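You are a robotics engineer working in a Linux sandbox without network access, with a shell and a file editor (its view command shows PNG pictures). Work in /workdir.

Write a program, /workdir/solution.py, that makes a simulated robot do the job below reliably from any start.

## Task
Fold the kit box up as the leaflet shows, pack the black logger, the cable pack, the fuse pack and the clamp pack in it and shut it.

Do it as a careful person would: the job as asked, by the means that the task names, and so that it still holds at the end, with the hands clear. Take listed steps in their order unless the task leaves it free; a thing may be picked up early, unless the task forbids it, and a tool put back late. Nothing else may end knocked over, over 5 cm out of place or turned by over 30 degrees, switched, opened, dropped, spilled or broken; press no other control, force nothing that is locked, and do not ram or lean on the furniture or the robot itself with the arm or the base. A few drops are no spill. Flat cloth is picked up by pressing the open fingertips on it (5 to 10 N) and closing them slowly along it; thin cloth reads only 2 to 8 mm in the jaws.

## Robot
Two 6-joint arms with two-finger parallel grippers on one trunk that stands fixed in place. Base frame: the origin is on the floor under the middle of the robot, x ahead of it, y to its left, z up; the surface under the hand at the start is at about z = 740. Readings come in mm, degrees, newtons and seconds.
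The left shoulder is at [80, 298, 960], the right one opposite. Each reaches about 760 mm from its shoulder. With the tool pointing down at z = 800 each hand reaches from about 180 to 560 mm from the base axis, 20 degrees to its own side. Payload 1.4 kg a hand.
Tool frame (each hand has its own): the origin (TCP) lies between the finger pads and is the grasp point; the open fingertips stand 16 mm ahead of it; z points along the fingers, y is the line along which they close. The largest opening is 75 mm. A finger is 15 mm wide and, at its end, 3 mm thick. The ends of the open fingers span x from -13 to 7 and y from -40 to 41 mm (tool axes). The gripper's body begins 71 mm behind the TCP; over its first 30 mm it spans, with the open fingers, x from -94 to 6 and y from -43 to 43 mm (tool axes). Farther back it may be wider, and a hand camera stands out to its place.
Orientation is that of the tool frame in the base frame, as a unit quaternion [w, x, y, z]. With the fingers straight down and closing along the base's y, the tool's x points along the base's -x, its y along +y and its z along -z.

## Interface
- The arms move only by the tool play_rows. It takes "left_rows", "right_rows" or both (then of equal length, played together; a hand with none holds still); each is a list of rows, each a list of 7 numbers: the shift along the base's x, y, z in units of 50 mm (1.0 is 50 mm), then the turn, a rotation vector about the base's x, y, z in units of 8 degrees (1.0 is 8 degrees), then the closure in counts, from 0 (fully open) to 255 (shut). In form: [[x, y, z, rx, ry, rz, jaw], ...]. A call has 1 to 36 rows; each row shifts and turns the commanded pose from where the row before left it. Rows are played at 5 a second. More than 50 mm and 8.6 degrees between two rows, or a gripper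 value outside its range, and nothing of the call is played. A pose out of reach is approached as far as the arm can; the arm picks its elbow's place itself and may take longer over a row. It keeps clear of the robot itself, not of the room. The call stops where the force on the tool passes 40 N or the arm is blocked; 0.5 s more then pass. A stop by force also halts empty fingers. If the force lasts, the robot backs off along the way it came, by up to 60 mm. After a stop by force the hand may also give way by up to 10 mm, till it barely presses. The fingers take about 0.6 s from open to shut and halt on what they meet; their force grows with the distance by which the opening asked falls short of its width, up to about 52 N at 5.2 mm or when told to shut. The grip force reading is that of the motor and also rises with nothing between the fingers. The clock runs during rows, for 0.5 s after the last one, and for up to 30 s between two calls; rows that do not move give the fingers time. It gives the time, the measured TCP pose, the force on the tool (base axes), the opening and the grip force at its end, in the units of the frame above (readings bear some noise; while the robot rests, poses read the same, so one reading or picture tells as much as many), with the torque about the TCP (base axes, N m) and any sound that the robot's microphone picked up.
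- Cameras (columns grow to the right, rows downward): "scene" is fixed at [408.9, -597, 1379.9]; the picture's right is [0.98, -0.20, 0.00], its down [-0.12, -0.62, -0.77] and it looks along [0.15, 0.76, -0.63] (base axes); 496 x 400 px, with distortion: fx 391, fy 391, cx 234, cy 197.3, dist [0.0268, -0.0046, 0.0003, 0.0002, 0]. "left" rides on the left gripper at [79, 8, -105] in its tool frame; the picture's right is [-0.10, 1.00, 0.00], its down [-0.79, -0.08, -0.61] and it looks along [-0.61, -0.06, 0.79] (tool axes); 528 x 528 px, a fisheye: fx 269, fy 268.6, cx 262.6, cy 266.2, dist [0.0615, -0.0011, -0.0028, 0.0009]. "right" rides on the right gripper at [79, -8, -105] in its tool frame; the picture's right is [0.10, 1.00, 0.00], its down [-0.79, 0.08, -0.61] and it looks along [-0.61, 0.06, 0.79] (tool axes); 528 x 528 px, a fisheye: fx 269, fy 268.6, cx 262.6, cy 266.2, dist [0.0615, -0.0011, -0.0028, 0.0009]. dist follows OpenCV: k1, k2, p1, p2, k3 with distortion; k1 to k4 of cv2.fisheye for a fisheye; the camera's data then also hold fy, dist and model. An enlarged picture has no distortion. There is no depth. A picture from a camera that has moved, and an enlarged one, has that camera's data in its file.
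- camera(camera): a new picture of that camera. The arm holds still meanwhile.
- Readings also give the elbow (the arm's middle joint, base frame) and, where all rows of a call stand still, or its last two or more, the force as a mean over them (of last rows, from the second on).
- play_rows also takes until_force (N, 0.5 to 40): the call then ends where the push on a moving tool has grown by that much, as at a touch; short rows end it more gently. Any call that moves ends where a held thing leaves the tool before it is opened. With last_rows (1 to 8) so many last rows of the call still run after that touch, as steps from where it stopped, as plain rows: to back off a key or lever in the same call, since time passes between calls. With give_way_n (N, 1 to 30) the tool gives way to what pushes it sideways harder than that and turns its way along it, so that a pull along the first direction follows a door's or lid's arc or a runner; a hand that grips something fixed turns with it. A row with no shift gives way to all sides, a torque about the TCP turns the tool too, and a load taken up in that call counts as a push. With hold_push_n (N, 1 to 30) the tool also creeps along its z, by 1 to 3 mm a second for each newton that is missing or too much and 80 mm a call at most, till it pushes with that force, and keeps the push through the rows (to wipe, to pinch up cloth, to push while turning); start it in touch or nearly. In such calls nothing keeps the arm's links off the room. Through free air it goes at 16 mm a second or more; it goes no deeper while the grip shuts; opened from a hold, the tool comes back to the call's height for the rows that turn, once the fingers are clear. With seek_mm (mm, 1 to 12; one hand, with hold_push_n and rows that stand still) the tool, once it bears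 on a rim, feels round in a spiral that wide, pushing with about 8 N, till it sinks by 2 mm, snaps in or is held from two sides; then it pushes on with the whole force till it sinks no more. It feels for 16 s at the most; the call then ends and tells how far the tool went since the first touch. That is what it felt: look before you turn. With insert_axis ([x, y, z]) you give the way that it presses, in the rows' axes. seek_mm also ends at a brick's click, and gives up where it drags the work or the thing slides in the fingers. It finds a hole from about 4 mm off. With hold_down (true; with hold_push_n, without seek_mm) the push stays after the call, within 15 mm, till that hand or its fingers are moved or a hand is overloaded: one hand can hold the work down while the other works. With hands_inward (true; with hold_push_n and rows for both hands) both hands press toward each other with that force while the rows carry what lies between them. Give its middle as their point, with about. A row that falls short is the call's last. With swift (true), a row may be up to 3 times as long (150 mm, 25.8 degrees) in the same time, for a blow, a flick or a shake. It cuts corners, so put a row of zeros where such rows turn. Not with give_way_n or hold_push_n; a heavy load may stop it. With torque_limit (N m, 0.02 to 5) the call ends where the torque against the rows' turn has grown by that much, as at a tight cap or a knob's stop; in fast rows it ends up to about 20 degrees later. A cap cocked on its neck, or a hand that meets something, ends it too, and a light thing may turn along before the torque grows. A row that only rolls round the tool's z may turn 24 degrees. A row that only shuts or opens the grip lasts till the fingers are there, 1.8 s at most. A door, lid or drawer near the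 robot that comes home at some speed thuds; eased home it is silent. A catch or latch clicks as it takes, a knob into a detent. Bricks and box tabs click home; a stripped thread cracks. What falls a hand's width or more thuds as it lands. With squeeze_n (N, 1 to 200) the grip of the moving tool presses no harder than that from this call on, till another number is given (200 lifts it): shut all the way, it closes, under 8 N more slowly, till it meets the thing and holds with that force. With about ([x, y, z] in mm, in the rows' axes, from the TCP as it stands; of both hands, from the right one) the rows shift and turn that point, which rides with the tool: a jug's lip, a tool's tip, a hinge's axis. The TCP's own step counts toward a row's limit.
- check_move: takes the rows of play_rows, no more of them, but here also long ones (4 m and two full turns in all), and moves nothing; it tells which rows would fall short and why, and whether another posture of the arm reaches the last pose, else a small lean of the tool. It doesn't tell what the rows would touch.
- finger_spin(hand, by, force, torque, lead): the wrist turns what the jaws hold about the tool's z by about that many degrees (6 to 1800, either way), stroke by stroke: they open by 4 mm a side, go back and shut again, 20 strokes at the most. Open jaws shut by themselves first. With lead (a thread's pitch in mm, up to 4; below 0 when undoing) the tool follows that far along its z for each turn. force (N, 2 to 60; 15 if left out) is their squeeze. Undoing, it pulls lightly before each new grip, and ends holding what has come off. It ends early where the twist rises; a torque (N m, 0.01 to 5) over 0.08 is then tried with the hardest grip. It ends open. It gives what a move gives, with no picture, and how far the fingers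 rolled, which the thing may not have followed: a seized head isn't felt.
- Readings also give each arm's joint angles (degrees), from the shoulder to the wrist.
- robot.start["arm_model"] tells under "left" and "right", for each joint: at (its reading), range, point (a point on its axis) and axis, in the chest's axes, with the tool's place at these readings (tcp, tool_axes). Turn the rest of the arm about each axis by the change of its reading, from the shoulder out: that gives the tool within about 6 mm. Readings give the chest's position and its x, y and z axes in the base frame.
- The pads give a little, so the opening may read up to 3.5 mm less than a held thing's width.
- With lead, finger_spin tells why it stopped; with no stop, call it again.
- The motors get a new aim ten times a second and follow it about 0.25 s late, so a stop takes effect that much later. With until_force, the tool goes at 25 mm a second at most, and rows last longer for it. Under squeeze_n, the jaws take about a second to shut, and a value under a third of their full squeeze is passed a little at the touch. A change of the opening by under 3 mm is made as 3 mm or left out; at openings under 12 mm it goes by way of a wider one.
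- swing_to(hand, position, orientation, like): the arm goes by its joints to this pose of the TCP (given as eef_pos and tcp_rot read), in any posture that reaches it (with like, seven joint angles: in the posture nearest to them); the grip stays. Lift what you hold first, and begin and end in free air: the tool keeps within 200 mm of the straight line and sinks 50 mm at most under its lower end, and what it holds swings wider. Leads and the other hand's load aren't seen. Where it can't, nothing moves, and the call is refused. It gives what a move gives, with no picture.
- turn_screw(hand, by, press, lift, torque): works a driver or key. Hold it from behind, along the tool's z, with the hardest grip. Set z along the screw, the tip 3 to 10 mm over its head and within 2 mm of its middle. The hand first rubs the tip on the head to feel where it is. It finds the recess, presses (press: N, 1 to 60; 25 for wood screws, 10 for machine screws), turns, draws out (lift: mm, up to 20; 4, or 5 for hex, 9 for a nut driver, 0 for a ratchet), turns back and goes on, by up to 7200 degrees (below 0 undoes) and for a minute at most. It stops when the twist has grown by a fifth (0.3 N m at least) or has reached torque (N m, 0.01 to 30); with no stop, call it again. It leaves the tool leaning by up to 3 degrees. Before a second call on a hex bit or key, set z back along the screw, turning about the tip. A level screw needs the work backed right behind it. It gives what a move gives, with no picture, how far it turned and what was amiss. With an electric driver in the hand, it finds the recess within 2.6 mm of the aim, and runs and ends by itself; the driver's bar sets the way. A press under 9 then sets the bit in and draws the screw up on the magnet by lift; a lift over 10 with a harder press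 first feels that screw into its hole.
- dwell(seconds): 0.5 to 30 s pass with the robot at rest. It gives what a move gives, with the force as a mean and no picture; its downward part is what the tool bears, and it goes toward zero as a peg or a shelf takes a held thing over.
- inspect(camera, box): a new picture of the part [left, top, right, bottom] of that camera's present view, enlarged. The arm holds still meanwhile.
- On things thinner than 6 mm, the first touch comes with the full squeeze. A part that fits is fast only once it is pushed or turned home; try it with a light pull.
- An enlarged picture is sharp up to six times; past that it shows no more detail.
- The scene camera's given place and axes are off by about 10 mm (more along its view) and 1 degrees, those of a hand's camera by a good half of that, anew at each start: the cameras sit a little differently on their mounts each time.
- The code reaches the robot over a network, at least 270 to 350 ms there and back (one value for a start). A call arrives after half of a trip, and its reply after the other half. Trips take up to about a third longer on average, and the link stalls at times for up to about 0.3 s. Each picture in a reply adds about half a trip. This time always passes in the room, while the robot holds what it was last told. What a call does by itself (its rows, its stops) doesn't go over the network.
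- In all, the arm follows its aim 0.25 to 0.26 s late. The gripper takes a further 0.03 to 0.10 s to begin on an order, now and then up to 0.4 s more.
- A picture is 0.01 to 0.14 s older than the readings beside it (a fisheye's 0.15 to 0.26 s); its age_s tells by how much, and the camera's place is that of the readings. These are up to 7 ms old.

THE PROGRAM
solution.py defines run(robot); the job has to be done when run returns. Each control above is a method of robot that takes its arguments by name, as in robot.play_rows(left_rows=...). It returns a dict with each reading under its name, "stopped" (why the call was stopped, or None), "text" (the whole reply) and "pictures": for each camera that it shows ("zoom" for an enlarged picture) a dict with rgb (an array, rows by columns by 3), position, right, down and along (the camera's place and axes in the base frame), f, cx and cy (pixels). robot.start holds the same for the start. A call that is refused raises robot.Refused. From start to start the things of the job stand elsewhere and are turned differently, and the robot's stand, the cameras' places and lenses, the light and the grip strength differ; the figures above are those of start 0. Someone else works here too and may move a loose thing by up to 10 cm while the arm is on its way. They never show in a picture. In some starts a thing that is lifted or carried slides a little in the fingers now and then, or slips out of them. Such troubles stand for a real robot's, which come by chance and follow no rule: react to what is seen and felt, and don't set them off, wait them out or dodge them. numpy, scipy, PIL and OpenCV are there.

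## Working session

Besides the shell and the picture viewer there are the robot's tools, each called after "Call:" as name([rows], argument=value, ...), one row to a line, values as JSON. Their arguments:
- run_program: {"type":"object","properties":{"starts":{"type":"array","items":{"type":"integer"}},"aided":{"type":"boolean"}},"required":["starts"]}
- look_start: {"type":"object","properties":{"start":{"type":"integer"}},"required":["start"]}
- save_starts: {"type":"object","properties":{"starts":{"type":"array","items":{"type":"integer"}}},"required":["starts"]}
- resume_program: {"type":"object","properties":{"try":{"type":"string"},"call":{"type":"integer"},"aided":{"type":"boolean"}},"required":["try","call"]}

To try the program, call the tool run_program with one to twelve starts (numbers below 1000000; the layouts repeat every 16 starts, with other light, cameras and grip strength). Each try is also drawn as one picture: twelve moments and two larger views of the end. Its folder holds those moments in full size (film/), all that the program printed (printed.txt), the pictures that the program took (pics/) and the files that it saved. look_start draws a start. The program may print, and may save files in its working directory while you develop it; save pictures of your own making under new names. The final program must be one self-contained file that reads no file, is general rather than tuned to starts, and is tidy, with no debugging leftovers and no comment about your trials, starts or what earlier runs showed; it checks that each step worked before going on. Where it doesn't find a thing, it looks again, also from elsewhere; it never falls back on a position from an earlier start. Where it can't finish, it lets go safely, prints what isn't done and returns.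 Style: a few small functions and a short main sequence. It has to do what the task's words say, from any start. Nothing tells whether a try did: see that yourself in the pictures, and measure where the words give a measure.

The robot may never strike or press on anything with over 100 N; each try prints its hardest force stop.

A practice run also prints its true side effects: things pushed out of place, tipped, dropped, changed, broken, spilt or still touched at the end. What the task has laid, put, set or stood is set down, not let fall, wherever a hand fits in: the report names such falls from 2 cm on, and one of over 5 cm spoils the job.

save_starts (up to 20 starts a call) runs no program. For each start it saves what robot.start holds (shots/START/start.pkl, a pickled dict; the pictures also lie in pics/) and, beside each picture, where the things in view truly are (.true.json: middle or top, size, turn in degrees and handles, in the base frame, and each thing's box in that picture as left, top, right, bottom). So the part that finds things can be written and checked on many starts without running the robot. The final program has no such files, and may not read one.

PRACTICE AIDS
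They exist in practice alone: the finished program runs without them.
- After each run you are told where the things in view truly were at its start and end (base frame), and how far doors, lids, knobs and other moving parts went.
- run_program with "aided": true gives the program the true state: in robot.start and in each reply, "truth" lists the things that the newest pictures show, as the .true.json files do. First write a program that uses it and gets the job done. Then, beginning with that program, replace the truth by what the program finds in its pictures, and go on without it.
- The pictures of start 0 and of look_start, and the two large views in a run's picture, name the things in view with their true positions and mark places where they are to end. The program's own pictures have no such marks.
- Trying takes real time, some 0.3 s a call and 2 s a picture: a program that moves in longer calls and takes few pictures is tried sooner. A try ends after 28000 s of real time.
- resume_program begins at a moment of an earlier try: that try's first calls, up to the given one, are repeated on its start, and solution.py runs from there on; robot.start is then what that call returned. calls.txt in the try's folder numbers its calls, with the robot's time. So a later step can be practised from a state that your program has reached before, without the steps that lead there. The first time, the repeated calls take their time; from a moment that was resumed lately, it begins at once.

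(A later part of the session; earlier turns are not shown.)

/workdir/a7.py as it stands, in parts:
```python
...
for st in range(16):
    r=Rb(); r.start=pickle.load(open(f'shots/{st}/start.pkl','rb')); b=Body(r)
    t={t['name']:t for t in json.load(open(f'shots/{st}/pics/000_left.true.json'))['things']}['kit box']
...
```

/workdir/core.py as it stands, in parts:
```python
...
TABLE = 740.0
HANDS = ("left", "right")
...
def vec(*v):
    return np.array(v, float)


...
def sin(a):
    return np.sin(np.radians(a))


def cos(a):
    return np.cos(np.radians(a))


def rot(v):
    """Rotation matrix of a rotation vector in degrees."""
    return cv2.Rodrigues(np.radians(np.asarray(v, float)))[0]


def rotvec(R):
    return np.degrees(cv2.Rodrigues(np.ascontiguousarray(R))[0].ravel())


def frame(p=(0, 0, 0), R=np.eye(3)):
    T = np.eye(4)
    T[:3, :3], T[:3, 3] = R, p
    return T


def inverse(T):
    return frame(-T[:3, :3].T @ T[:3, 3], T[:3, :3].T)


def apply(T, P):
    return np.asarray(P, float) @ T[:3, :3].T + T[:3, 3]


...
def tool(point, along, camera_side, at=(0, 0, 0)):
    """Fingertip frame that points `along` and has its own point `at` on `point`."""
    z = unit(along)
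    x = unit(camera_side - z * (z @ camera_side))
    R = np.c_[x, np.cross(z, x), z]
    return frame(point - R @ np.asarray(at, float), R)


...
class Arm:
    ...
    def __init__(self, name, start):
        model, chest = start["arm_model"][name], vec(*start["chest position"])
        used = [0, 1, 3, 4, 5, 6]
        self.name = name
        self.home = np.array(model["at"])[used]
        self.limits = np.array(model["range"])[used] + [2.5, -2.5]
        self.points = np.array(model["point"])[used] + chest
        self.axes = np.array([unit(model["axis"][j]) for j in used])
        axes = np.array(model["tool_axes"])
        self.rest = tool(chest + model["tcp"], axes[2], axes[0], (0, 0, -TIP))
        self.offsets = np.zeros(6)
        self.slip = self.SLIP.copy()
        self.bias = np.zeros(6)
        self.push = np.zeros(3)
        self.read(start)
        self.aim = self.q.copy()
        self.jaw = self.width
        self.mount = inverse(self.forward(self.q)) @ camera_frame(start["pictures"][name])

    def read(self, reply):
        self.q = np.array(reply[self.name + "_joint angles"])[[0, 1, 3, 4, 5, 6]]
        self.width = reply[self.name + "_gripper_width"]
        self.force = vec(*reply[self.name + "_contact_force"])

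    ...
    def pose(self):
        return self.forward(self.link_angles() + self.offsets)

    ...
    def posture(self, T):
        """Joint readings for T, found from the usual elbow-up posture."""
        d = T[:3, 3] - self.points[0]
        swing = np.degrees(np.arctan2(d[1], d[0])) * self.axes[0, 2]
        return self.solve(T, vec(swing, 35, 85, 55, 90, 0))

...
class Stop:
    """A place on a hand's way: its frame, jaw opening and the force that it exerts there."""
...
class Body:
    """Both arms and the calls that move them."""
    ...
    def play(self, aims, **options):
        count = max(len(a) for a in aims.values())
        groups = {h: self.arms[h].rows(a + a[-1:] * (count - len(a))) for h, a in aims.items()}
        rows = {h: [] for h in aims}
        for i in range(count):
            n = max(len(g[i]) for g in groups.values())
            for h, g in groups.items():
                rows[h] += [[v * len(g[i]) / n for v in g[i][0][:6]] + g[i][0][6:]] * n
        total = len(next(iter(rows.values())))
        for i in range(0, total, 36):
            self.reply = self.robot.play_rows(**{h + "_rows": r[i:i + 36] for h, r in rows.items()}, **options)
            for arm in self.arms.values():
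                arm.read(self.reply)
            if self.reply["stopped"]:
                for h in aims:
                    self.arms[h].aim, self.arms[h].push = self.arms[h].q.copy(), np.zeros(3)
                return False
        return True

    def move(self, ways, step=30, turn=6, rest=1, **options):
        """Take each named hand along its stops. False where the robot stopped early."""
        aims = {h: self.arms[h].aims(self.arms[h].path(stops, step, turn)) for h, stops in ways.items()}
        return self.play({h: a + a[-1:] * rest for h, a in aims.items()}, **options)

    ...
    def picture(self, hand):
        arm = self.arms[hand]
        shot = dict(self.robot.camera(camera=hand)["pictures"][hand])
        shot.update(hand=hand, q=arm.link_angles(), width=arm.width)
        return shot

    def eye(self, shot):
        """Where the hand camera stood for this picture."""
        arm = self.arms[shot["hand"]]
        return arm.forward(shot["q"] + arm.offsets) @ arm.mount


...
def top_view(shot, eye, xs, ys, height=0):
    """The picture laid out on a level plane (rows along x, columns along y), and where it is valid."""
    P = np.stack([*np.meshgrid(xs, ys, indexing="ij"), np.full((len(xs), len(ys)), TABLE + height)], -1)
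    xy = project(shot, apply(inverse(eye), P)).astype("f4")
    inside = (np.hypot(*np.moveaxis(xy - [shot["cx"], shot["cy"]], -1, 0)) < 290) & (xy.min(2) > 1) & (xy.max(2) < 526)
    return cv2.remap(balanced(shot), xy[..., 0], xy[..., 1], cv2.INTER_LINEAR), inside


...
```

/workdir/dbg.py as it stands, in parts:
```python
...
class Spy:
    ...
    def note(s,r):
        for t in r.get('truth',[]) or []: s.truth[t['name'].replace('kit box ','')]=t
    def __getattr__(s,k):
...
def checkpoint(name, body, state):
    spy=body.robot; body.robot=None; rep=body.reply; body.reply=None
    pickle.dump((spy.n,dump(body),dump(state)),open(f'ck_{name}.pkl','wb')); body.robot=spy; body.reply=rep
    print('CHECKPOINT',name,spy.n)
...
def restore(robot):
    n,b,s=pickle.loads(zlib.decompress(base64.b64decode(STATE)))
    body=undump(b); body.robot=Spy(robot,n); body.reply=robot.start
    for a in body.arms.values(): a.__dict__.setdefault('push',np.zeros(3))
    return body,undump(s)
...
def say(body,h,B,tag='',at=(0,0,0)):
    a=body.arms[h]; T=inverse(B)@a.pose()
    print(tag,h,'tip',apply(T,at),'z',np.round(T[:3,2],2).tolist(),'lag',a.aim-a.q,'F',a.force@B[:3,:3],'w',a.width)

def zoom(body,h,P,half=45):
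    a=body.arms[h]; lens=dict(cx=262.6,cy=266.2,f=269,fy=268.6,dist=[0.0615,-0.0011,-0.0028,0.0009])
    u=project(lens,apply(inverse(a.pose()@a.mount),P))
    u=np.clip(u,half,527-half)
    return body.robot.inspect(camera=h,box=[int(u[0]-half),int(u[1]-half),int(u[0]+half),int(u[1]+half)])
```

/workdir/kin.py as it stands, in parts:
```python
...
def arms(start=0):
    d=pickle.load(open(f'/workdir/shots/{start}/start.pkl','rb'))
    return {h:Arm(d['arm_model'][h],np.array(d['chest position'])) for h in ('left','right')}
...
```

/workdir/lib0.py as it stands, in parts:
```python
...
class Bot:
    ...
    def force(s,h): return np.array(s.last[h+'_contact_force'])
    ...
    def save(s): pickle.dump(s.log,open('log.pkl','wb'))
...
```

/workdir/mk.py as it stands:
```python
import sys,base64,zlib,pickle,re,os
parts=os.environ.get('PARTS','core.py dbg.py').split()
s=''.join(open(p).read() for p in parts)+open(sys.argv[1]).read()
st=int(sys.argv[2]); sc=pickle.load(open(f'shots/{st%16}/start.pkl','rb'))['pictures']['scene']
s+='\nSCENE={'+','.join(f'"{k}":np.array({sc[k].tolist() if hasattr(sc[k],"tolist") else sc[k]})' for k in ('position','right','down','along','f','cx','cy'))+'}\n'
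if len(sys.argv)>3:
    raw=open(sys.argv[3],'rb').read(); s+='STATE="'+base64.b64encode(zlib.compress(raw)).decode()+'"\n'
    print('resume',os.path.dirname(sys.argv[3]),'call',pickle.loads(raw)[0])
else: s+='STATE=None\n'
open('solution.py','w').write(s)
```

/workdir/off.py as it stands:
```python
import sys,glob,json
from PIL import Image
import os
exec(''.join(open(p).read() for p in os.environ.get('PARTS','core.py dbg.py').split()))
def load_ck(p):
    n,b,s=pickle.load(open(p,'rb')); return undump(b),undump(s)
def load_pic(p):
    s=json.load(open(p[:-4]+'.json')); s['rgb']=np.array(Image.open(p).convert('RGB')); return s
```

Call:
resume_program(try="014_start13", call=47, aided=true)

```text
start 13: the program ran to its end; ended at 200 s after 32 calls; force stops 0; side effects: kit box is still touched; picture: runs/017_start13/film.png
truly, at the start (base frame, mm): kit box middle [443.0, 120.0, 741.0], turned -173.0 degrees; black logger middle [343.0, -296.0, 749.0], turned 59.0 degrees; kit box inside top [443.0, 119.0, 743.0], turned -173.0 degrees; cable pack middle [537.0, -328.0, 749.0], turned 2.0 degrees; fuse pack middle [352.0, 429.0, 748.0], turned 20.0 degrees; clamp pack middle [482.0, 400.0, 749.0], turned -171.0 degrees; kit box right front ear middle [315.0, 218.0, 741.0], turned to -0.0 degrees (shut 90.0, open 0.0); kit box right side middle [328.0, 107.0, 741.0], turned to 0.0 degrees (shut 90.0, open 0.0); kit box right back ear middle [341.0, -3.0, 741.0], turned to 0.0 degrees (shut 90.0, open 0.0); kit box right lid wing middle [364.0, -111.0, 741.0], turned to 0.0 degrees (shut 90.0, open 0.0); kit box front wall middle [430.0, 231.0, 741.0], turned to -0.0 degrees (shut 90.0, open 0.0); kit box wall top middle [427.0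, 258.0, 741.0], turned to -0.0 degrees (shut 90.0, open 0.0); kit box inner wall middle [423.0, 286.0, 741.0], turned to -0.0 degrees (shut 90.0, open 0.0); kit box back wall middle [456.0, 10.0, 741.0], turned to -0.0 degrees (shut 90.0, open 0.0); kit box lid middle [468.0, -96.0, 741.0], turned to 0.0 degrees (shut 90.0, open 0.0); kit box lid flap middle [480.0, -196.0, 741.0], turned to 0.0 degrees (shut 90.0, open 0.0)
truly, at the end (base frame, mm): kit box middle [457.0, 131.0, 741.0], turned -175.0 degrees; black logger middle [343.0, -296.0, 749.0], turned 59.0 degrees; kit box inside top [457.0, 129.0, 743.0], turned -175.0 degrees; cable pack middle [537.0, -328.0, 749.0], turned 2.0 degrees; fuse pack middle [352.0, 429.0, 748.0], turned 20.0 degrees; clamp pack middle [482.0, 400.0, 749.0], turned -171.0 degrees; kit box back wall middle [467.0, 20.0, 742.0], turned to 0.4 degrees (shut 90.0, open 0.0); kit box right side middle [348.0, 121.0, 759.0], turned to 44.2 degrees (shut 90.0, open 0.0); kit box right back ear middle [358.0, 11.0, 759.0], turned to 0.9 degrees (shut 90.0, open 0.0); kit box right front ear middle [338.0, 233.0, 759.0], turned to 0.1 degrees (shut 90.0, open 0.0); kit box lid middle [476.0, -86.0, 742.0], turned to -0.4 degrees (shut 90.0, open 0.0); kit box left back ear middle [582.0, 31.0, 742.0], turned to 1.3 degrees (shut 90.0, open 0.0); kit box right lid wing middle [371.0, -98.0, 742.0], turned to 0.0 degrees (shut 90.0, open 0.0); kit box front wall middle [447.0, 242.0, 742.0], turned to 0.1 degrees (shut 90.0, open 0.0); kit box left side middle [572.0, 141.0, 742.0], turned to 0.1 degrees (shut 90.0, open 0.0); kit box wall top middle [444.0, 269.0, 742.0], turned to 0.0 degrees (shut 90.0, open 0.0)
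truly, parts that move: kit box right front ear turns from 90 (shut) to 0 (open) degrees: -0 at the start, -0 to 0.1 on the way, 0.1 at the end; kit box right side turns from 90 (shut) to 0 (open) degrees: 0 at the start, 0 to 79.7 on the way, 44.2 at the end; kit box right back ear turns from 90 (shut) to 0 (open) degrees: 0 at the start, 0 to 1 on the way, 0.9 at the end; kit box right lid wing turns from 90 (shut) to 0 (open) degrees: 0 at the start, 0 to 0 on the way, 0 at the end; kit box front wall turns from 90 (shut) to 0 (open) degrees: -0 at the start, -0 to 0.8 on the way, 0.1 at the end; kit box wall top turns from 90 (shut) to 0 (open) degrees: -0 at the start, -0 to 0.1 on the way, 0 at the end; kit box inner wall turns from 90 (shut) to 0 (open) degrees: -0 at the start, -0 to -0 on the way, -0 at the end; kit box back wall turns from 90 (shut) to 0 (open) degrees: -0 at the start, -0 to 0.4 on the way, 0.4 at the end
hold right tip [-21.8 -72.4   6.1] z [-0.01, 0.66, -0.75] lag [ 0.1  8.3  4.3  4.7  6.2 -0.1] F [-2.9 -3.  24.5] w 40.0
101.6 start tip [-130.2   41.5    8. ] F [-2.8  1.   1.5] SIDE 20.5 [449.0, 128.0, 741.0] 0
106.1 90 tip [-99.9  43.2  36.3] F [-7.6  0.7  1.2] SIDE 69.1 [450.0, 128.0, 741.0] 0
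110.4 off tip [-128.6   42.1   12.8] F [0.8 0.7 2.6] SIDE 34.9 [450.0, 128.0, 741.0] 0
114.7 90 tip [-99.3  41.   36.5] F [-6.8  1.4  0.8] SIDE 68.9 [452.0, 129.0, 741.0] 0
130.2 off tip [-128.6   39.9   14.4] F [1.4 1.2 2.2] SIDE 38.9 [452.0, 129.0, 741.0] 0
135.3 110 tip [-89.2  34.6  34.8] F [-7.5  0.4  1.6] SIDE 79.7 [453.0, 129.0, 741.0] 0
140.2 off tip [-126.6   41.8   18.3] F [ 1.1 -0.1  2.5] SIDE 43.2 [453.0, 130.0, 741.0] 0
145.7 130 tip [-87.2  43.2  20.7] F [-6.6  0.2  2.7] SIDE 73.7 [454.0, 130.0, 741.0] 0
151.2 off tip [-123.1   43.2   23.5] F [0.8 0.1 2.3] SIDE 44.0 [454.0, 130.0, 741.0] 0
157.6 150 tip [-82.9  48.3   8.4] F [-5.5 -0.5  2.8] SIDE 76.0 [456.0, 130.0, 741.0] 0
163.9 off tip [-119.    41.7   27.1] F [ 0.4 -0.1  2.4] SIDE 44.1 [456.0, 130.0, 741.0] 0
170.9 170 tip [-83.7  52.9   2.9] F [-15.9   2.9  21.4] SIDE 73.4 [456.0, 130.0, 741.0] 0
177.6 off tip [-115.7   43.    29.6] F [0.7 0.  1.5] SIDE 44.2 [457.0, 131.0, 741.0] 0
177.6 later tip [-115.7   43.    29.6] F [0.7 0.  1.5] SIDE 44.2 [457.0, 131.0, 741.0] 0
CHECKPOINT lift 79
```

```bash
cd /workdir; cat > e9.py <<'E'
def run(robot):
    body,B0=restore(robot); L,R=body.arms['left'],body.arms['right']
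    B=frame(B0[:3,3]+[14,11,0],rot(Z*-2)@B0[:3,:3]); M=B[:3,:3]
    def W(th,r=42,off=4.5,y=30):
        d=vec(-cos(th),0,sin(th)); n=vec(-sin(th),0,-cos(th))
        return B@tool(vec(-91.4,y,1.5)+r*d+off*n,vec(sin(32),-.2,-cos(32)),Y)
    N=lambda th,F:M@vec(sin(th),0,cos(th))*F
    def tell(tag,pic=True):
        T=inverse(B)@L.pose()
        if pic: zoom(body,'right',apply(B,(-95,0,30)),90)
        k=body.robot.truth['kit box']
        print(body.reply['clock'],tag,'tip',T[:3,3],'F',L.force@M,'SIDE',body.robot.truth['right side']['now'],k['centre'],k['tilt'])
        return body.robot.truth['right side']['now']
    body.move({'left':[Stop(W(30)),Stop(W(40))]}); now=44
    for goal,wait in ((100,0),(120,0),(140,0),(140,20),(165,0)):
        body.move({'left':[Stop(W(t),push=N(t,8)) for t in np.r_[np.arange(now,goal,10),goal]]},step=6,rest=2)
        if wait: body.robot.dwell(seconds=wait)
        tell(goal)
        body.move({'left':[Stop(W(t)) for t in np.arange(goal,goal*.5-15,-10)]},step=6,rest=2); now=tell('off')
    body.robot.dwell(seconds=20); tell('later')
    checkpoint('lift',body,B)
E
python3 mk.py e9.py 13 runs/017_start13/ck_lift.pkl
```

```text
resume runs/017_start13 call 79
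```

Call:
resume_program(try="017_start13", call=79, aided=true)

```text
start 13: the program ran to its end; ended at 296 s after 24 calls; force stops 0; side effects: kit box is still touched; picture: runs/018_start13/film.png
truly, at the start (base frame, mm): kit box middle [443.0, 120.0, 741.0], turned -173.0 degrees; black logger middle [343.0, -296.0, 749.0], turned 59.0 degrees; kit box inside top [443.0, 119.0, 743.0], turned -173.0 degrees; cable pack middle [537.0, -328.0, 749.0], turned 2.0 degrees; fuse pack middle [352.0, 429.0, 748.0], turned 20.0 degrees; clamp pack middle [482.0, 400.0, 749.0], turned -171.0 degrees; kit box right front ear middle [315.0, 218.0, 741.0], turned to -0.0 degrees (shut 90.0, open 0.0); kit box right side middle [328.0, 107.0, 741.0], turned to 0.0 degrees (shut 90.0, open 0.0); kit box right back ear middle [341.0, -3.0, 741.0], turned to 0.0 degrees (shut 90.0, open 0.0); kit box right lid wing middle [364.0, -111.0, 741.0], turned to 0.0 degrees (shut 90.0, open 0.0); kit box front wall middle [430.0, 231.0, 741.0], turned to -0.0 degrees (shut 90.0, open 0.0); kit box wall top middle [427.0, 258.0, 741.0], turned to -0.0 degrees (shut 90.0, open 0.0); kit box inner wall middle [423.0, 286.0, 741.0], turned to -0.0 degrees (shut 90.0, open 0.0); kit box back wall middle [456.0, 10.0, 741.0], turned to -0.0 degrees (shut 90.0, open 0.0); kit box lid middle [468.0, -96.0, 741.0], turned to 0.0 degrees (shut 90.0, open 0.0); kit box lid flap middle [480.0, -196.0, 741.0], turned to 0.0 degrees (shut 90.0, open 0.0)
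truly, at the end (base frame, mm): kit box middle [457.0, 132.0, 741.0], turned -175.0 degrees; black logger middle [343.0, -296.0, 749.0], turned 59.0 degrees; kit box inside top [458.0, 130.0, 743.0], turned -175.0 degrees; cable pack middle [537.0, -328.0, 749.0], turned 2.0 degrees; fuse pack middle [352.0, 429.0, 748.0], turned 20.0 degrees; clamp pack middle [482.0, 400.0, 749.0], turned -171.0 degrees; kit box back wall middle [467.0, 21.0, 742.0], turned to 0.4 degrees (shut 90.0, open 0.0); kit box right side middle [351.0, 123.0, 760.0], turned to 50.4 degrees (shut 90.0, open 0.0); kit box right back ear middle [360.0, 13.0, 760.0], turned to -1.0 degrees (shut 90.0, open 0.0); kit box right front ear middle [341.0, 235.0, 760.0], turned to 0.1 degrees (shut 90.0, open 0.0); kit box lid middle [476.0, -85.0, 742.0], turned to -0.4 degrees (shut 90.0, open 0.0); kit box left back ear middle [582.0, 31.0, 742.0], turned to 1.3 degrees (shut 90.0, open 0.0); kit box front wall middle [448.0, 243.0, 742.0], turned to 0.1 degrees (shut 90.0, open 0.0); kit box right lid wing middle [370.0, -97.0, 742.0], turned to 0.0 degrees (shut 90.0, open 0.0); kit box wall top middle [446.0, 271.0, 742.0], turned to 0.0 degrees (shut 90.0, open 0.0); kit box left side middle [573.0, 142.0, 742.0], turned to 0.1 degrees (shut 90.0, open 0.0)
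truly, parts that move: kit box right front ear turns from 90 (shut) to 0 (open) degrees: -0 at the start, -0 to 0.1 on the way, 0.1 at the end; kit box right side turns from 90 (shut) to 0 (open) degrees: 0 at the start, 0 to 122.5 on the way, 50.4 at the end; kit box right back ear turns from 90 (shut) to 0 (open) degrees: 0 at the start, -1 to 1 on the way, -1 at the end; kit box right lid wing turns from 90 (shut) to 0 (open) degrees: 0 at the start, 0 to 0 on the way, 0 at the end; kit box front wall turns from 90 (shut) to 0 (open) degrees: -0 at the start, -0 to 0.8 on the way, 0.1 at the end; kit box wall top turns from 90 (shut) to 0 (open) degrees: -0 at the start, -0 to 0.1 on the way, 0 at the end; kit box inner wall turns from 90 (shut) to 0 (open) degrees: -0 at the start, -0 to -0 on the way, -0 at the end; kit box back wall turns from 90 (shut) to 0 (open) degrees: -0 at the start, -0 to 0.4 on the way, 0.4 at the end
204.8 100 tip [-91.3  31.8  41.4] F [-7.9  1.5  1.2] SIDE 95.8 [457.0, 131.0, 741.0] 0
209.1 off tip [-130.9   32.3   21.6] F [0.8 0.1 2.1] SIDE 51.0 [457.0, 131.0, 741.0] 0
214.3 120 tip [-70.9  27.2  42.1] F [-5.2  1.8  2.5] SIDE 122.5 [457.0, 131.0, 741.0] 0
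219.0 off tip [-127.1   32.4   27.2] F [0.1 0.5 2.1] SIDE 64.8 [457.0, 131.0, 741.0] 0
224.3 140 tip [-60.2  30.8  29.8] F [-3.1  1.4  1.6] SIDE 64.8 [457.0, 131.0, 741.0] 0
229.4 off tip [-116.8   30.3   35.1] F [ 1.2 -0.1  2.7] SIDE 46.6 [457.0, 131.0, 741.0] 0
235.4 140 tip [-59.6  30.2  29.5] F [-2.4  1.3  2.1] SIDE 50.4 [457.0, 132.0, 741.0] 0
261.3 off tip [-116.2   30.6   35.6] F [2.  0.8 3.6] SIDE 47.4 [457.0, 132.0, 741.0] 0
268.0 165 tip [-66.1  37.6   5.8] F [-6.3  0.7  7.2] SIDE 50.4 [457.0, 132.0, 741.0] 0
274.1 off tip [-110.5   31.8   39.4] F [ 2.2 -1.1 -1.8] SIDE 50.4 [457.0, 132.0, 741.0] 0
274.1 later tip [-110.5   31.8   39.4] F [ 2.2 -1.1 -1.8] SIDE 50.4 [457.0, 132.0, 741.0] 0
CHECKPOINT lift 103
```

```bash
cd /workdir; python3 - <<'E'
s=open('dbg.py').read()
s=s.replace("s.truth[t['name'].replace('kit box ','')]=t","s.truth[t['name'].replace('kit box ','')]=dict(t,n=s.n)")
s+='''
def now(body,name):
    t=body.robot.truth.get(name,{'now':np.nan,'n':-1})
    return t['now'] if t['n']==body.robot.n else -1000-t['now']
'''
open('dbg.py','w').write(s)
E
cat > e9.py <<'E'
def run(robot):
    body,B=restore(robot); L,R=body.arms['left'],body.arms['right']; M=B[:3,:3]
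    def W(th,r=37,off=4.5,y=30):
        d=vec(-cos(th),0,sin(th)); n=vec(-sin(th),0,-cos(th))
        return B@tool(vec(-91.4,y,1.5)+r*d+off*n,vec(sin(32),-.2,-cos(32)),Y)
    N=lambda th,F:M@vec(sin(th),0,cos(th))*F
    def tell(tag,pic=True):
        T=inverse(B)@L.pose()
        body.picture('right')
        k=body.robot.truth['kit box']
        print(tag,'tip',T[:3,3],'F',L.force@M,'SIDE',now(body,'right side'),k['centre'],k['tilt'])
        return body.robot.truth['right side']['now']
    body.move({'left':[Stop(W(90,70)),Stop(W(35,70)),Stop(W(30))]}); at=tell('start')
    for goal,wait in ((120,0),(120,25),(145,0),(175,0),(175,25)):
        body.move({'left':[Stop(W(at-6))]+[Stop(W(t),push=N(t,6*min(1,(t-at)/40))) for t in np.r_[np.arange(at,goal,10),goal]]},step=6,rest=2)
        if wait: body.robot.dwell(seconds=wait)
        tell(goal)
        body.move({'left':[Stop(W(t)) for t in np.arange(goal,goal*.5-15,-10)]},step=6,rest=2); at=tell('off')
    body.robot.dwell(seconds=20); tell('later')
    checkpoint('lift',body,B)
E
python3 mk.py e9.py 13 runs/018_start13/ck_lift.pkl
```

```text
resume runs/018_start13 call 103
```

Call:
resume_program(try="018_start13", call=103, aided=true)

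```text
start 13: the program ran to its end; ended at 427 s after 26 calls; force stops 1, the hardest at 41 N; side effects: kit box is still touched; picture: runs/019_start13/film.png
truly, at the start (base frame, mm): kit box middle [443.0, 120.0, 741.0], turned -173.0 degrees; black logger middle [343.0, -296.0, 749.0], turned 59.0 degrees; kit box inside top [443.0, 119.0, 743.0], turned -173.0 degrees; cable pack middle [537.0, -328.0, 749.0], turned 2.0 degrees; fuse pack middle [352.0, 429.0, 748.0], turned 20.0 degrees; clamp pack middle [482.0, 400.0, 749.0], turned -171.0 degrees; kit box right front ear middle [315.0, 218.0, 741.0], turned to -0.0 degrees (shut 90.0, open 0.0); kit box right side middle [328.0, 107.0, 741.0], turned to 0.0 degrees (shut 90.0, open 0.0); kit box right back ear middle [341.0, -3.0, 741.0], turned to 0.0 degrees (shut 90.0, open 0.0); kit box right lid wing middle [364.0, -111.0, 741.0], turned to 0.0 degrees (shut 90.0, open 0.0); kit box front wall middle [430.0, 231.0, 741.0], turned to -0.0 degrees (shut 90.0, open 0.0); kit box wall top middle [427.0, 258.0, 741.0], turned to -0.0 degrees (shut 90.0, open 0.0); kit box inner wall middle [423.0, 286.0, 741.0], turned to -0.0 degrees (shut 90.0, open 0.0); kit box back wall middle [456.0, 10.0, 741.0], turned to -0.0 degrees (shut 90.0, open 0.0); kit box lid middle [468.0, -96.0, 741.0], turned to 0.0 degrees (shut 90.0, open 0.0); kit box lid flap middle [480.0, -196.0, 741.0], turned to 0.0 degrees (shut 90.0, open 0.0)
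truly, at the end (base frame, mm): kit box middle [477.0, 122.0, 741.0], turned 175.0 degrees; black logger middle [343.0, -296.0, 749.0], turned 59.0 degrees; kit box inside top [477.0, 121.0, 743.0], turned 175.0 degrees; cable pack middle [537.0, -328.0, 749.0], turned 2.0 degrees; fuse pack middle [352.0, 429.0, 748.0], turned 20.0 degrees; clamp pack middle [482.0, 400.0, 749.0], turned -171.0 degrees; kit box back wall middle [466.0, 12.0, 741.0], turned to 0.0 degrees (shut 90.0, open 0.0); kit box right side middle [382.0, 131.0, 766.0], turned to 81.7 degrees (shut 90.0, open 0.0); kit box right back ear middle [369.0, 22.0, 765.0], turned to -6.8 degrees (shut 90.0, open 0.0); kit box right front ear middle [390.0, 243.0, 765.0], turned to -5.0 degrees (shut 90.0, open 0.0); kit box lid middle [456.0, -94.0, 742.0], turned to -0.0 degrees (shut 90.0, open 0.0); kit box left back ear middle [582.0, 1.0, 742.0], turned to 1.3 degrees (shut 90.0, open 0.0); kit box right lid wing middle [351.0, -87.0, 742.0], turned to 0.0 degrees (shut 90.0, open 0.0); kit box left side middle [592.0, 112.0, 742.0], turned to 0.2 degrees (shut 90.0, open 0.0); kit box front wall middle [487.0, 233.0, 742.0], turned to 0.1 degrees (shut 90.0, open 0.0); kit box wall top middle [490.0, 261.0, 742.0], turned to 0.0 degrees (shut 90.0, open 0.0)
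truly, parts that move: kit box right front ear turns from 90 (shut) to 0 (open) degrees: -0 at the start, -8.7 to 0.1 on the way, -5 at the end; kit box right side turns from 90 (shut) to 0 (open) degrees: 0 at the start, 0 to 138.7 on the way, 81.7 at the end; kit box right back ear turns from 90 (shut) to 0 (open) degrees: 0 at the start, -18.3 to 0.9 on the way, -6.8 at the end; kit box right lid wing turns from 90 (shut) to 0 (open) degrees: 0 at the start, 0 to 0 on the way, 0 at the end; kit box front wall turns from 90 (shut) to 0 (open) degrees: -0 at the start, -0 to 0.4 on the way, 0.1 at the end; kit box wall top turns from 90 (shut) to 0 (open) degrees: -0 at the start, -0 to -0 on the way, 0 at the end; kit box inner wall turns from 90 (shut) to 0 (open) degrees: -0 at the start, -0 to -0 on the way, -0 at the end; kit box back wall turns from 90 (shut) to 0 (open) degrees: -0 at the start, -0 to 0.4 on the way, 0 at the end
start tip [-131.4   31.2   14.1] F [-1.4  1.3  1.5] SIDE 50.4 [457.0, 132.0, 741.0] 0
120 tip [-81.1  31.6  33.5] F [-6.3  2.   3.1] SIDE 114.2 [458.0, 132.0, 741.0] 0
off tip [-122.8   32.9   24.1] F [1.  0.8 2.4] SIDE 64.8 [458.0, 132.0, 741.0] 0
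120 tip [-79.5  30.6  34.6] F [-5.6 -0.7  3.2] SIDE 118.3 [458.0, 132.0, 741.0] 0
off tip [-123.3   33.6   23.8] F [0.2 1.1 2.4] SIDE 68.0 [458.0, 132.0, 741.0] 0
145 tip [-73.5  33.8  22.5] F [-8.7  1.  11.3] SIDE 136.4 [458.0, 132.0, 741.0] 0
off tip [-114.8   33.    30.4] F [0.9 1.  2.7] SIDE 76.1 [459.0, 133.0, 741.0] 0
TEXT 119 ['stopped in row 24 (left hand): the force on the tool passed its limit at 41 N (the readings are from after the stop); the commanded pose is now the measured one'] []
175 tip [-65.3  31.3  25.6] F [-3.5 -0.7  4.9] SIDE 138.7 [461.0, 132.0, 741.0] 0
off tip [-108.6   31.4   30.9] F [ 2.5 -0.5 -2. ] SIDE 81.8 [471.0, 125.0, 741.0] 0
175 tip [-73.   39.    2.6] F [-12.3   1.6  25.2] SIDE 81.8 [476.0, 122.0, 741.0] 0
off tip [-108.7   32.8   30.2] F [ 2.4 -1.4 -1.8] SIDE 81.8 [477.0, 122.0, 741.0] 0
later tip [-108.7   32.8   30.2] F [ 2.4 -1.4 -1.8] SIDE 81.7 [477.0, 122.0, 741.0] 0
CHECKPOINT lift 129
```

```bash
cd /workdir; python3 - <<'E'
exec(open('off.py').read())
body,B=load_ck('runs/007_start13/ck_cal.pkl'); print(B[:3,3],rotvec(B[:3,:3]))
E
cat >> dbg.py <<'E'
def true_box(body):
    k=body.robot.truth['kit box']
    return frame((k['centre'][0],k['centre'][1],TABLE),rot(Z*(k['yaw']-180)))
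E
cat > e9.py <<'E'
def run(robot):
    body,B=restore(robot); L,R=body.arms['left'],body.arms['right']
    body.move({'left':[Stop(frame(Z*70)@L.pose())],'right':[Stop(frame(Z*70)@R.pose())]})
    B=frame((477+OFF[0],122+OFF[1],TABLE),rot(Z*(-5+OFF[2]))); M=B[:3,:3]
    def W(th,r=37,off=4.5,y=30):
        d=vec(-cos(th),0,sin(th)); n=vec(-sin(th),0,-cos(th))
        return B@tool(vec(-91.4,y,1.5)+r*d+off*n,vec(sin(32),-.2,-cos(32)),Y)
    N=lambda th,F:M@vec(sin(th),0,cos(th))*F
    def tell(tag,pic=True):
        T=inverse(B)@L.pose()
        body.picture('right')
        k=body.robot.truth['kit box']
        print(tag,'tip',T[:3,3],'F',L.force@M,'SIDE',now(body,'right side'),k['centre'],k['tilt'])
        return body.robot.truth['right side']['now']
    H=B@tool(vec(45,-30,3),vec(0,.9,-1),-Y)
    body.move({'right':[Stop(frame(Z*60)@H,40,free=True),Stop(frame(Z*8)@H)]})
    body.move({'right':[Stop(H),Stop(H,push=(0,0,-20))]},step=4,rest=2); say(body,'right',B,'hold')
    body.move({'left':[Stop(W(90,70)),Stop(W(55,70)),Stop(W(55))]}); at=tell('start')
    for goal,wait in ((150,0),(180,0)):
        body.move({'left':[Stop(W(at-6))]+[Stop(W(t),push=N(t,6*min(1,(t-at)/40))) for t in np.r_[np.arange(at,goal,10),goal]]},step=6,rest=2)
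        if wait: body.robot.dwell(seconds=wait)
        tell(goal)
        body.move({'left':[Stop(W(t)) for t in np.arange(goal,goal*.5-15,-10)]},step=6,rest=2); at=tell('off')
    checkpoint('lift',body,B)
E
```

```text
[439.4 124.8 739.5] [0.  0.  7.4]
```

```bash
cd /workdir; echo "OFF=(-3.6,4.8,0.4)" >> e9.py; python3 mk.py e9.py 13 runs/019_start13/ck_lift.pkl
```

```text
resume runs/019_start13 call 129
```

Call:
resume_program(try="019_start13", call=129, aided=true)

```text
start 13: the program ran to its end; ended at 460 s after 13 calls; force stops 1, the hardest at 41 N; side effects: none; picture: runs/020_start13/film.png
truly, at the start (base frame, mm): kit box middle [443.0, 120.0, 741.0], turned -173.0 degrees; black logger middle [343.0, -296.0, 749.0], turned 59.0 degrees; kit box inside top [443.0, 119.0, 743.0], turned -173.0 degrees; cable pack middle [537.0, -328.0, 749.0], turned 2.0 degrees; fuse pack middle [352.0, 429.0, 748.0], turned 20.0 degrees; clamp pack middle [482.0, 400.0, 749.0], turned -171.0 degrees; kit box right front ear middle [315.0, 218.0, 741.0], turned to -0.0 degrees (shut 90.0, open 0.0); kit box right side middle [328.0, 107.0, 741.0], turned to 0.0 degrees (shut 90.0, open 0.0); kit box right back ear middle [341.0, -3.0, 741.0], turned to 0.0 degrees (shut 90.0, open 0.0); kit box right lid wing middle [364.0, -111.0, 741.0], turned to 0.0 degrees (shut 90.0, open 0.0); kit box front wall middle [430.0, 231.0, 741.0], turned to -0.0 degrees (shut 90.0, open 0.0); kit box wall top middle [427.0, 258.0, 741.0], turned to -0.0 degrees (shut 90.0, open 0.0); kit box inner wall middle [423.0, 286.0, 741.0], turned to -0.0 degrees (shut 90.0, open 0.0); kit box back wall middle [456.0, 10.0, 741.0], turned to -0.0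 degrees (shut 90.0, open 0.0); kit box lid middle [468.0, -96.0, 741.0], turned to 0.0 degrees (shut 90.0, open 0.0); kit box lid flap middle [480.0, -196.0, 741.0], turned to 0.0 degrees (shut 90.0, open 0.0)
truly, at the end (base frame, mm): kit box middle [507.0, 114.0, 741.0], turned 170.0 degrees; black logger middle [343.0, -296.0, 749.0], turned 59.0 degrees; kit box inside top [507.0, 112.0, 743.0], turned 170.0 degrees; cable pack middle [537.0, -328.0, 749.0], turned 2.0 degrees; fuse pack middle [352.0, 429.0, 748.0], turned 20.0 degrees; clamp pack middle [482.0, 400.0, 749.0], turned -171.0 degrees; kit box right side middle [414.0, 131.0, 766.0], turned to 81.8 degrees (shut 90.0, open 0.0); kit box right front ear middle [432.0, 242.0, 765.0], turned to -5.0 degrees (shut 90.0, open 0.0); kit box left front ear middle [642.0, 203.0, 742.0], turned to 0.7 degrees (shut 90.0, open 0.0); kit box left side middle [621.0, 93.0, 742.0], turned to 0.2 degrees (shut 90.0, open 0.0); kit box right back ear middle [391.0, 23.0, 765.0], turned to -6.7 degrees (shut 90.0, open 0.0); kit box front wall middle [527.0, 223.0, 742.0], turned to 0.1 degrees (shut 90.0, open 0.0); kit box wall top middle [533.0, 251.0, 742.0], turned to 0.0 degrees (shut 90.0, open 0.0); kit box inner wall middle [538.0, 278.0, 742.0], turned to -0.0 degrees (shut 90.0, open 0.0); kit box back wall middle [487.0, 4.0, 741.0], turned to -0.0 degrees (shut 90.0, open 0.0); kit box left back ear middle [601.0, -16.0, 742.0], turned to 1.2 degrees (shut 90.0, open 0.0)
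truly, parts that move: kit box right front ear turns from 90 (shut) to 0 (open) degrees: -0 at the start, -8.7 to 0.1 on the way, -5 at the end; kit box right side turns from 90 (shut) to 0 (open) degrees: 0 at the start, 0 to 138.7 on the way, 81.8 at the end; kit box right back ear turns from 90 (shut) to 0 (open) degrees: 0 at the start, -18.3 to 0 on the way, -6.7 at the end; kit box right lid wing turns from 90 (shut) to 0 (open) degrees: 0 at the start, 0 to 0 on the way, 0 at the end; kit box front wall turns from 90 (shut) to 0 (open) degrees: -0 at the start, -0 to 0.4 on the way, 0.1 at the end; kit box wall top turns from 90 (shut) to 0 (open) degrees: -0 at the start, -0 to -0 on the way, 0 at the end; kit box inner wall turns from 90 (shut) to 0 (open) degrees: -0 at the start, -0 to -0 on the way, -0 at the end; kit box back wall turns from 90 (shut) to 0 (open) degrees: -0 at the start, -0 to 0.4 on the way, -0 at the end
TEXT 132 ['right hand out of reach, approached as far as the arm can: row 2 (row 2: the arm is stretched; short by 37.0 mm and 5.0 degrees)'] []
hold right tip [126.2  60.1 135.2] z [0.18, 0.88, -0.43] lag [-0.7 -1.7 40.1 12.6  8.5 -3. ] F [-1.7 -1.9  0.6] w 40.0
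start tip [-123.6   34.    19.5] F [-2.2  1.1  1.1] SIDE 81.7 [477.0, 122.0, 741.0] 0
150 tip [-68.5  32.5  12.1] F [-1.8  0.1  2.6] SIDE 81.8 [506.0, 114.0, 742.0] 0
off tip [-111.8   31.7   28. ] F [ 2.3 -0.5 -2.4] SIDE 81.8 [507.0, 114.0, 742.0] 0
180 tip [-70.8  35.4   1.4] F [-16.    2.4  28. ] SIDE 81.8 [507.0, 114.0, 741.0] 0
off tip [-107.    32.5   30.1] F [ 1.8 -0.1 -1.8] SIDE 81.8 [507.0, 114.0, 741.0] 0
CHECKPOINT lift 142
```

```bash
cd /workdir; sed -i 's/(477+OFF\[0\],122+OFF\[1\],TABLE),rot(Z\*(-5+OFF/(507+OFF[0],114+OFF[1],TABLE),rot(Z*(-10+OFF/; s/H=B@tool(vec(45,-30,3),vec(0,.9,-1),-Y)/H=B@tool(vec(5,-50,3),vec(.25,.9,-1),-Y); print(R.posture(H),R.posture(frame(Z*60)@H))/; s/@H,40,free/@H,20,free/' e9.py; python3 mk.py e9.py 13 runs/020_start13/ck_lift.pkl; python3 - <<'E'
exec(open('off.py').read())
body,B=load_ck('runs/020_start13/ck_lift.pkl'); R=body.arms['right']
B=frame((503,119,TABLE),rot(Z*-9.6)); H=B@tool(vec(5,-50,3),vec(.25,.9,-1),-Y); print(R.posture(H),R.posture(frame(Z*60)@H),R.q,R.aim)
E
```

```text
resume runs/020_start13 call 142
(array([ 36.5,  54.1,  87.2,  -0.8,  71.5, -38.9]), np.float64(4.1702295249162793e-05)) (array([ 36.5,  46.7,  85.5,   8.3,  71.5, -38.9]), np.float64(0.0001902601978581481)) [ 34.5  80.7  18.   23.9  55.7 -36.8] [ 33.6  78.1  59.   35.4  64.2 -40. ]
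```

```bash
cd /workdir; python3 - <<'E'
s=open('core.py').read()
s=s.replace("""                for h in aims:
                    self.arms[h].aim, self.arms[h].push = self.arms[h].q.copy(), np.zeros(3)
""","""                for arm in self.arms.values():
                    arm.aim, arm.push = arm.q.copy(), np.zeros(3)
""")
open('core.py','w').write(s)
E
sed -i 's/(507+OFF\[0\],114+OFF\[1\],TABLE),rot(Z\*(-10+OFF/(477+OFF[0],122+OFF[1],TABLE),rot(Z*(-5+OFF/; s/; print(R.posture(H),R.posture(frame(Z\*60)@H))//; s/^    body.move({.left.:\[Stop(frame(Z\*70)/    R.aim=R.q.copy(); R.push=np.zeros(3)\n&/' e9.py; python3 mk.py e9.py 13 runs/019_start13/ck_lift.pkl
```

```text
resume runs/019_start13 call 129
```

Call:
resume_program(try="019_start13", call=129, aided=true)

```text
start 13: the program ran to its end; ended at 460 s after 13 calls; force stops 0; side effects: kit box is still touched; picture: runs/021_start13/film.png
truly, at the start (base frame, mm): kit box middle [443.0, 120.0, 741.0], turned -173.0 degrees; black logger middle [343.0, -296.0, 749.0], turned 59.0 degrees; kit box inside top [443.0, 119.0, 743.0], turned -173.0 degrees; cable pack middle [537.0, -328.0, 749.0], turned 2.0 degrees; fuse pack middle [352.0, 429.0, 748.0], turned 20.0 degrees; clamp pack middle [482.0, 400.0, 749.0], turned -171.0 degrees; kit box right front ear middle [315.0, 218.0, 741.0], turned to -0.0 degrees (shut 90.0, open 0.0); kit box right side middle [328.0, 107.0, 741.0], turned to 0.0 degrees (shut 90.0, open 0.0); kit box right back ear middle [341.0, -3.0, 741.0], turned to 0.0 degrees (shut 90.0, open 0.0); kit box right lid wing middle [364.0, -111.0, 741.0], turned to 0.0 degrees (shut 90.0, open 0.0); kit box front wall middle [430.0, 231.0, 741.0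], turned to -0.0 degrees (shut 90.0, open 0.0); kit box wall top middle [427.0, 258.0, 741.0], turned to -0.0 degrees (shut 90.0, open 0.0); kit box inner wall middle [423.0, 286.0, 741.0], turned to -0.0 degrees (shut 90.0, open 0.0); kit box back wall middle [456.0, 10.0, 741.0], turned to -0.0 degrees (shut 90.0, open 0.0); kit box lid middle [468.0, -96.0, 741.0], turned to 0.0 degrees (shut 90.0, open 0.0); kit box lid flap middle [480.0, -196.0, 741.0], turned to 0.0 degrees (shut 90.0, open 0.0)
truly, at the end (base frame, mm): kit box middle [505.0, 125.0, 741.0], turned 168.0 degrees; black logger middle [343.0, -296.0, 749.0], turned 59.0 degrees; kit box inside top [504.0, 124.0, 743.0], turned 168.0 degrees; cable pack middle [537.0, -328.0, 749.0], turned 2.0 degrees; clamp pack middle [482.0, 400.0, 749.0], turned -171.0 degrees; kit box back wall middle [481.0, 16.0, 741.0], turned to 0.0 degrees (shut 90.0, open 0.0); kit box right side middle [412.0, 145.0, 766.0], turned to 81.8 degrees (shut 90.0, open 0.0); kit box right back ear middle [386.0, 38.0, 765.0], turned to -6.7 degrees (shut 90.0, open 0.0); kit box right front ear middle [433.0, 256.0, 765.0], turned to -5.0 degrees (shut 90.0, open 0.0); kit box left back ear middle [595.0, -7.0, 742.0], turned to 1.2 degrees (shut 90.0, open 0.0); kit box lid middle [459.0, -87.0, 741.0], turned to -0.0 degrees (shut 90.0, open 0.0); kit box left side middle [618.0, 101.0, 742.0], turned to 0.2 degrees (shut 90.0, open 0.0); kit box right lid wing middle [355.0, -68.0, 742.0], turned to 0.0 degrees (shut 90.0, open 0.0); kit box front wall middle [528.0, 234.0, 742.0], turned to 0.0 degrees (shut 90.0, open 0.0); kit box wall top middle [534.0, 261.0, 742.0], turned to 0.0 degrees (shut 90.0, open 0.0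); kit box left lid wing middle [562.0, -113.0, 742.0], turned to 0.0 degrees (shut 90.0, open 0.0)
truly, parts that move: kit box right front ear turns from 90 (shut) to 0 (open) degrees: -0 at the start, -5 to -0 on the way, -5 at the end; kit box right side turns from 90 (shut) to 0 (open) degrees: 0 at the start, 0 to 91.3 on the way, 81.8 at the end; kit box right back ear turns from 90 (shut) to 0 (open) degrees: 0 at the start, -6.8 to 0 on the way, -6.7 at the end; kit box right lid wing turns from 90 (shut) to 0 (open) degrees: 0 at the start, 0 to 0 on the way, 0 at the end; kit box front wall turns from 90 (shut) to 0 (open) degrees: -0 at the start, -0 to 0.1 on the way, 0 at the end; kit box wall top turns from 90 (shut) to 0 (open) degrees: -0 at the start, -0 to -0 on the way, 0 at the end; kit box inner wall turns from 90 (shut) to 0 (open) degrees: -0 at the start, -0 to -0 on the way, -0 at the end; kit box back wall turns from 90 (shut) to 0 (open) degrees: -0 at the start, -0 to 0.1 on the way, 0 at the end
TEXT 132 ['stopped in row 9 (right hand): the arm was blocked (hand on something outside); the commanded pose is now the measured one'] []
hold right tip [  1.8 -48.1  11.3] z [0.18, 0.67, -0.72] lag [0. 0. 0. 0. 0. 0.] F [-1.  -2.4  7.2] w 20.2
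start tip [-119.8   30.    26. ] F [-2.6 -0.1  1.1] SIDE 81.7 [486.0, 130.0, 741.0] 0
150 tip [-70.5  33.1  15.6] F [-2.7 -0.   3.3] SIDE 90.3 [501.0, 126.0, 741.0] 0
off tip [-109.6   29.8   33.4] F [ 1.7  0.1 -2.4] SIDE 81.8 [502.0, 126.0, 741.0] 0
180 tip [-72.4  35.    2.3] F [-13.9   2.2  22.1] SIDE 81.8 [504.0, 125.0, 741.0] 0
off tip [-103.8   31.1   35.2] F [ 2.6 -0.1 -2.6] SIDE 81.8 [505.0, 125.0, 741.0] 0
CHECKPOINT lift 142
```

```bash
cd /workdir
cat > a10.py <<'E'
exec(open('off.py').read())
import json
tiles=[]
for st in range(16):
    S=pickle.load(open(f'shots/{st}/start.pkl','rb'))
    class Rb: start=S
    body=Body(Rb)
    xs,ys=np.arange(50,900,3.),np.arange(620,-600,-3.)
    acc=np.zeros((len(xs),len(ys),3)); wt=np.zeros((len(xs),len(ys)))
    for h in HANDS:
        shot=dict(S['pictures'][h],hand=h,q=body.arms[h].q)
        rgb,ins=top_view(shot,body.eye(shot),xs,ys)
        better=ins&(rgb.mean(2)>acc.mean(2))
        acc[better]=rgb[better]
    im=np.clip(acc*220,0,255).astype('u1')[::-1].copy()
    for x in range(100,900,100): cv2.line(im,(0,int((900-x)/3)),(8,int((900-x)/3)),(255,0,0)); 
    for y in (300,-300): cv2.circle(im,(int((620-y)/3),int((900-60)/3)),int(520/3),(255,0,0),1)
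    cv2.putText(im,str(st),(10,20),0,0.6,(255,255,0),2)
    tiles.append(im)
Image.fromarray(np.vstack([np.hstack(tiles[i*4:i*4+4]) for i in range(4)])).save('v/a.png')
E
python3 a10.py
```

```text
(no output)
```

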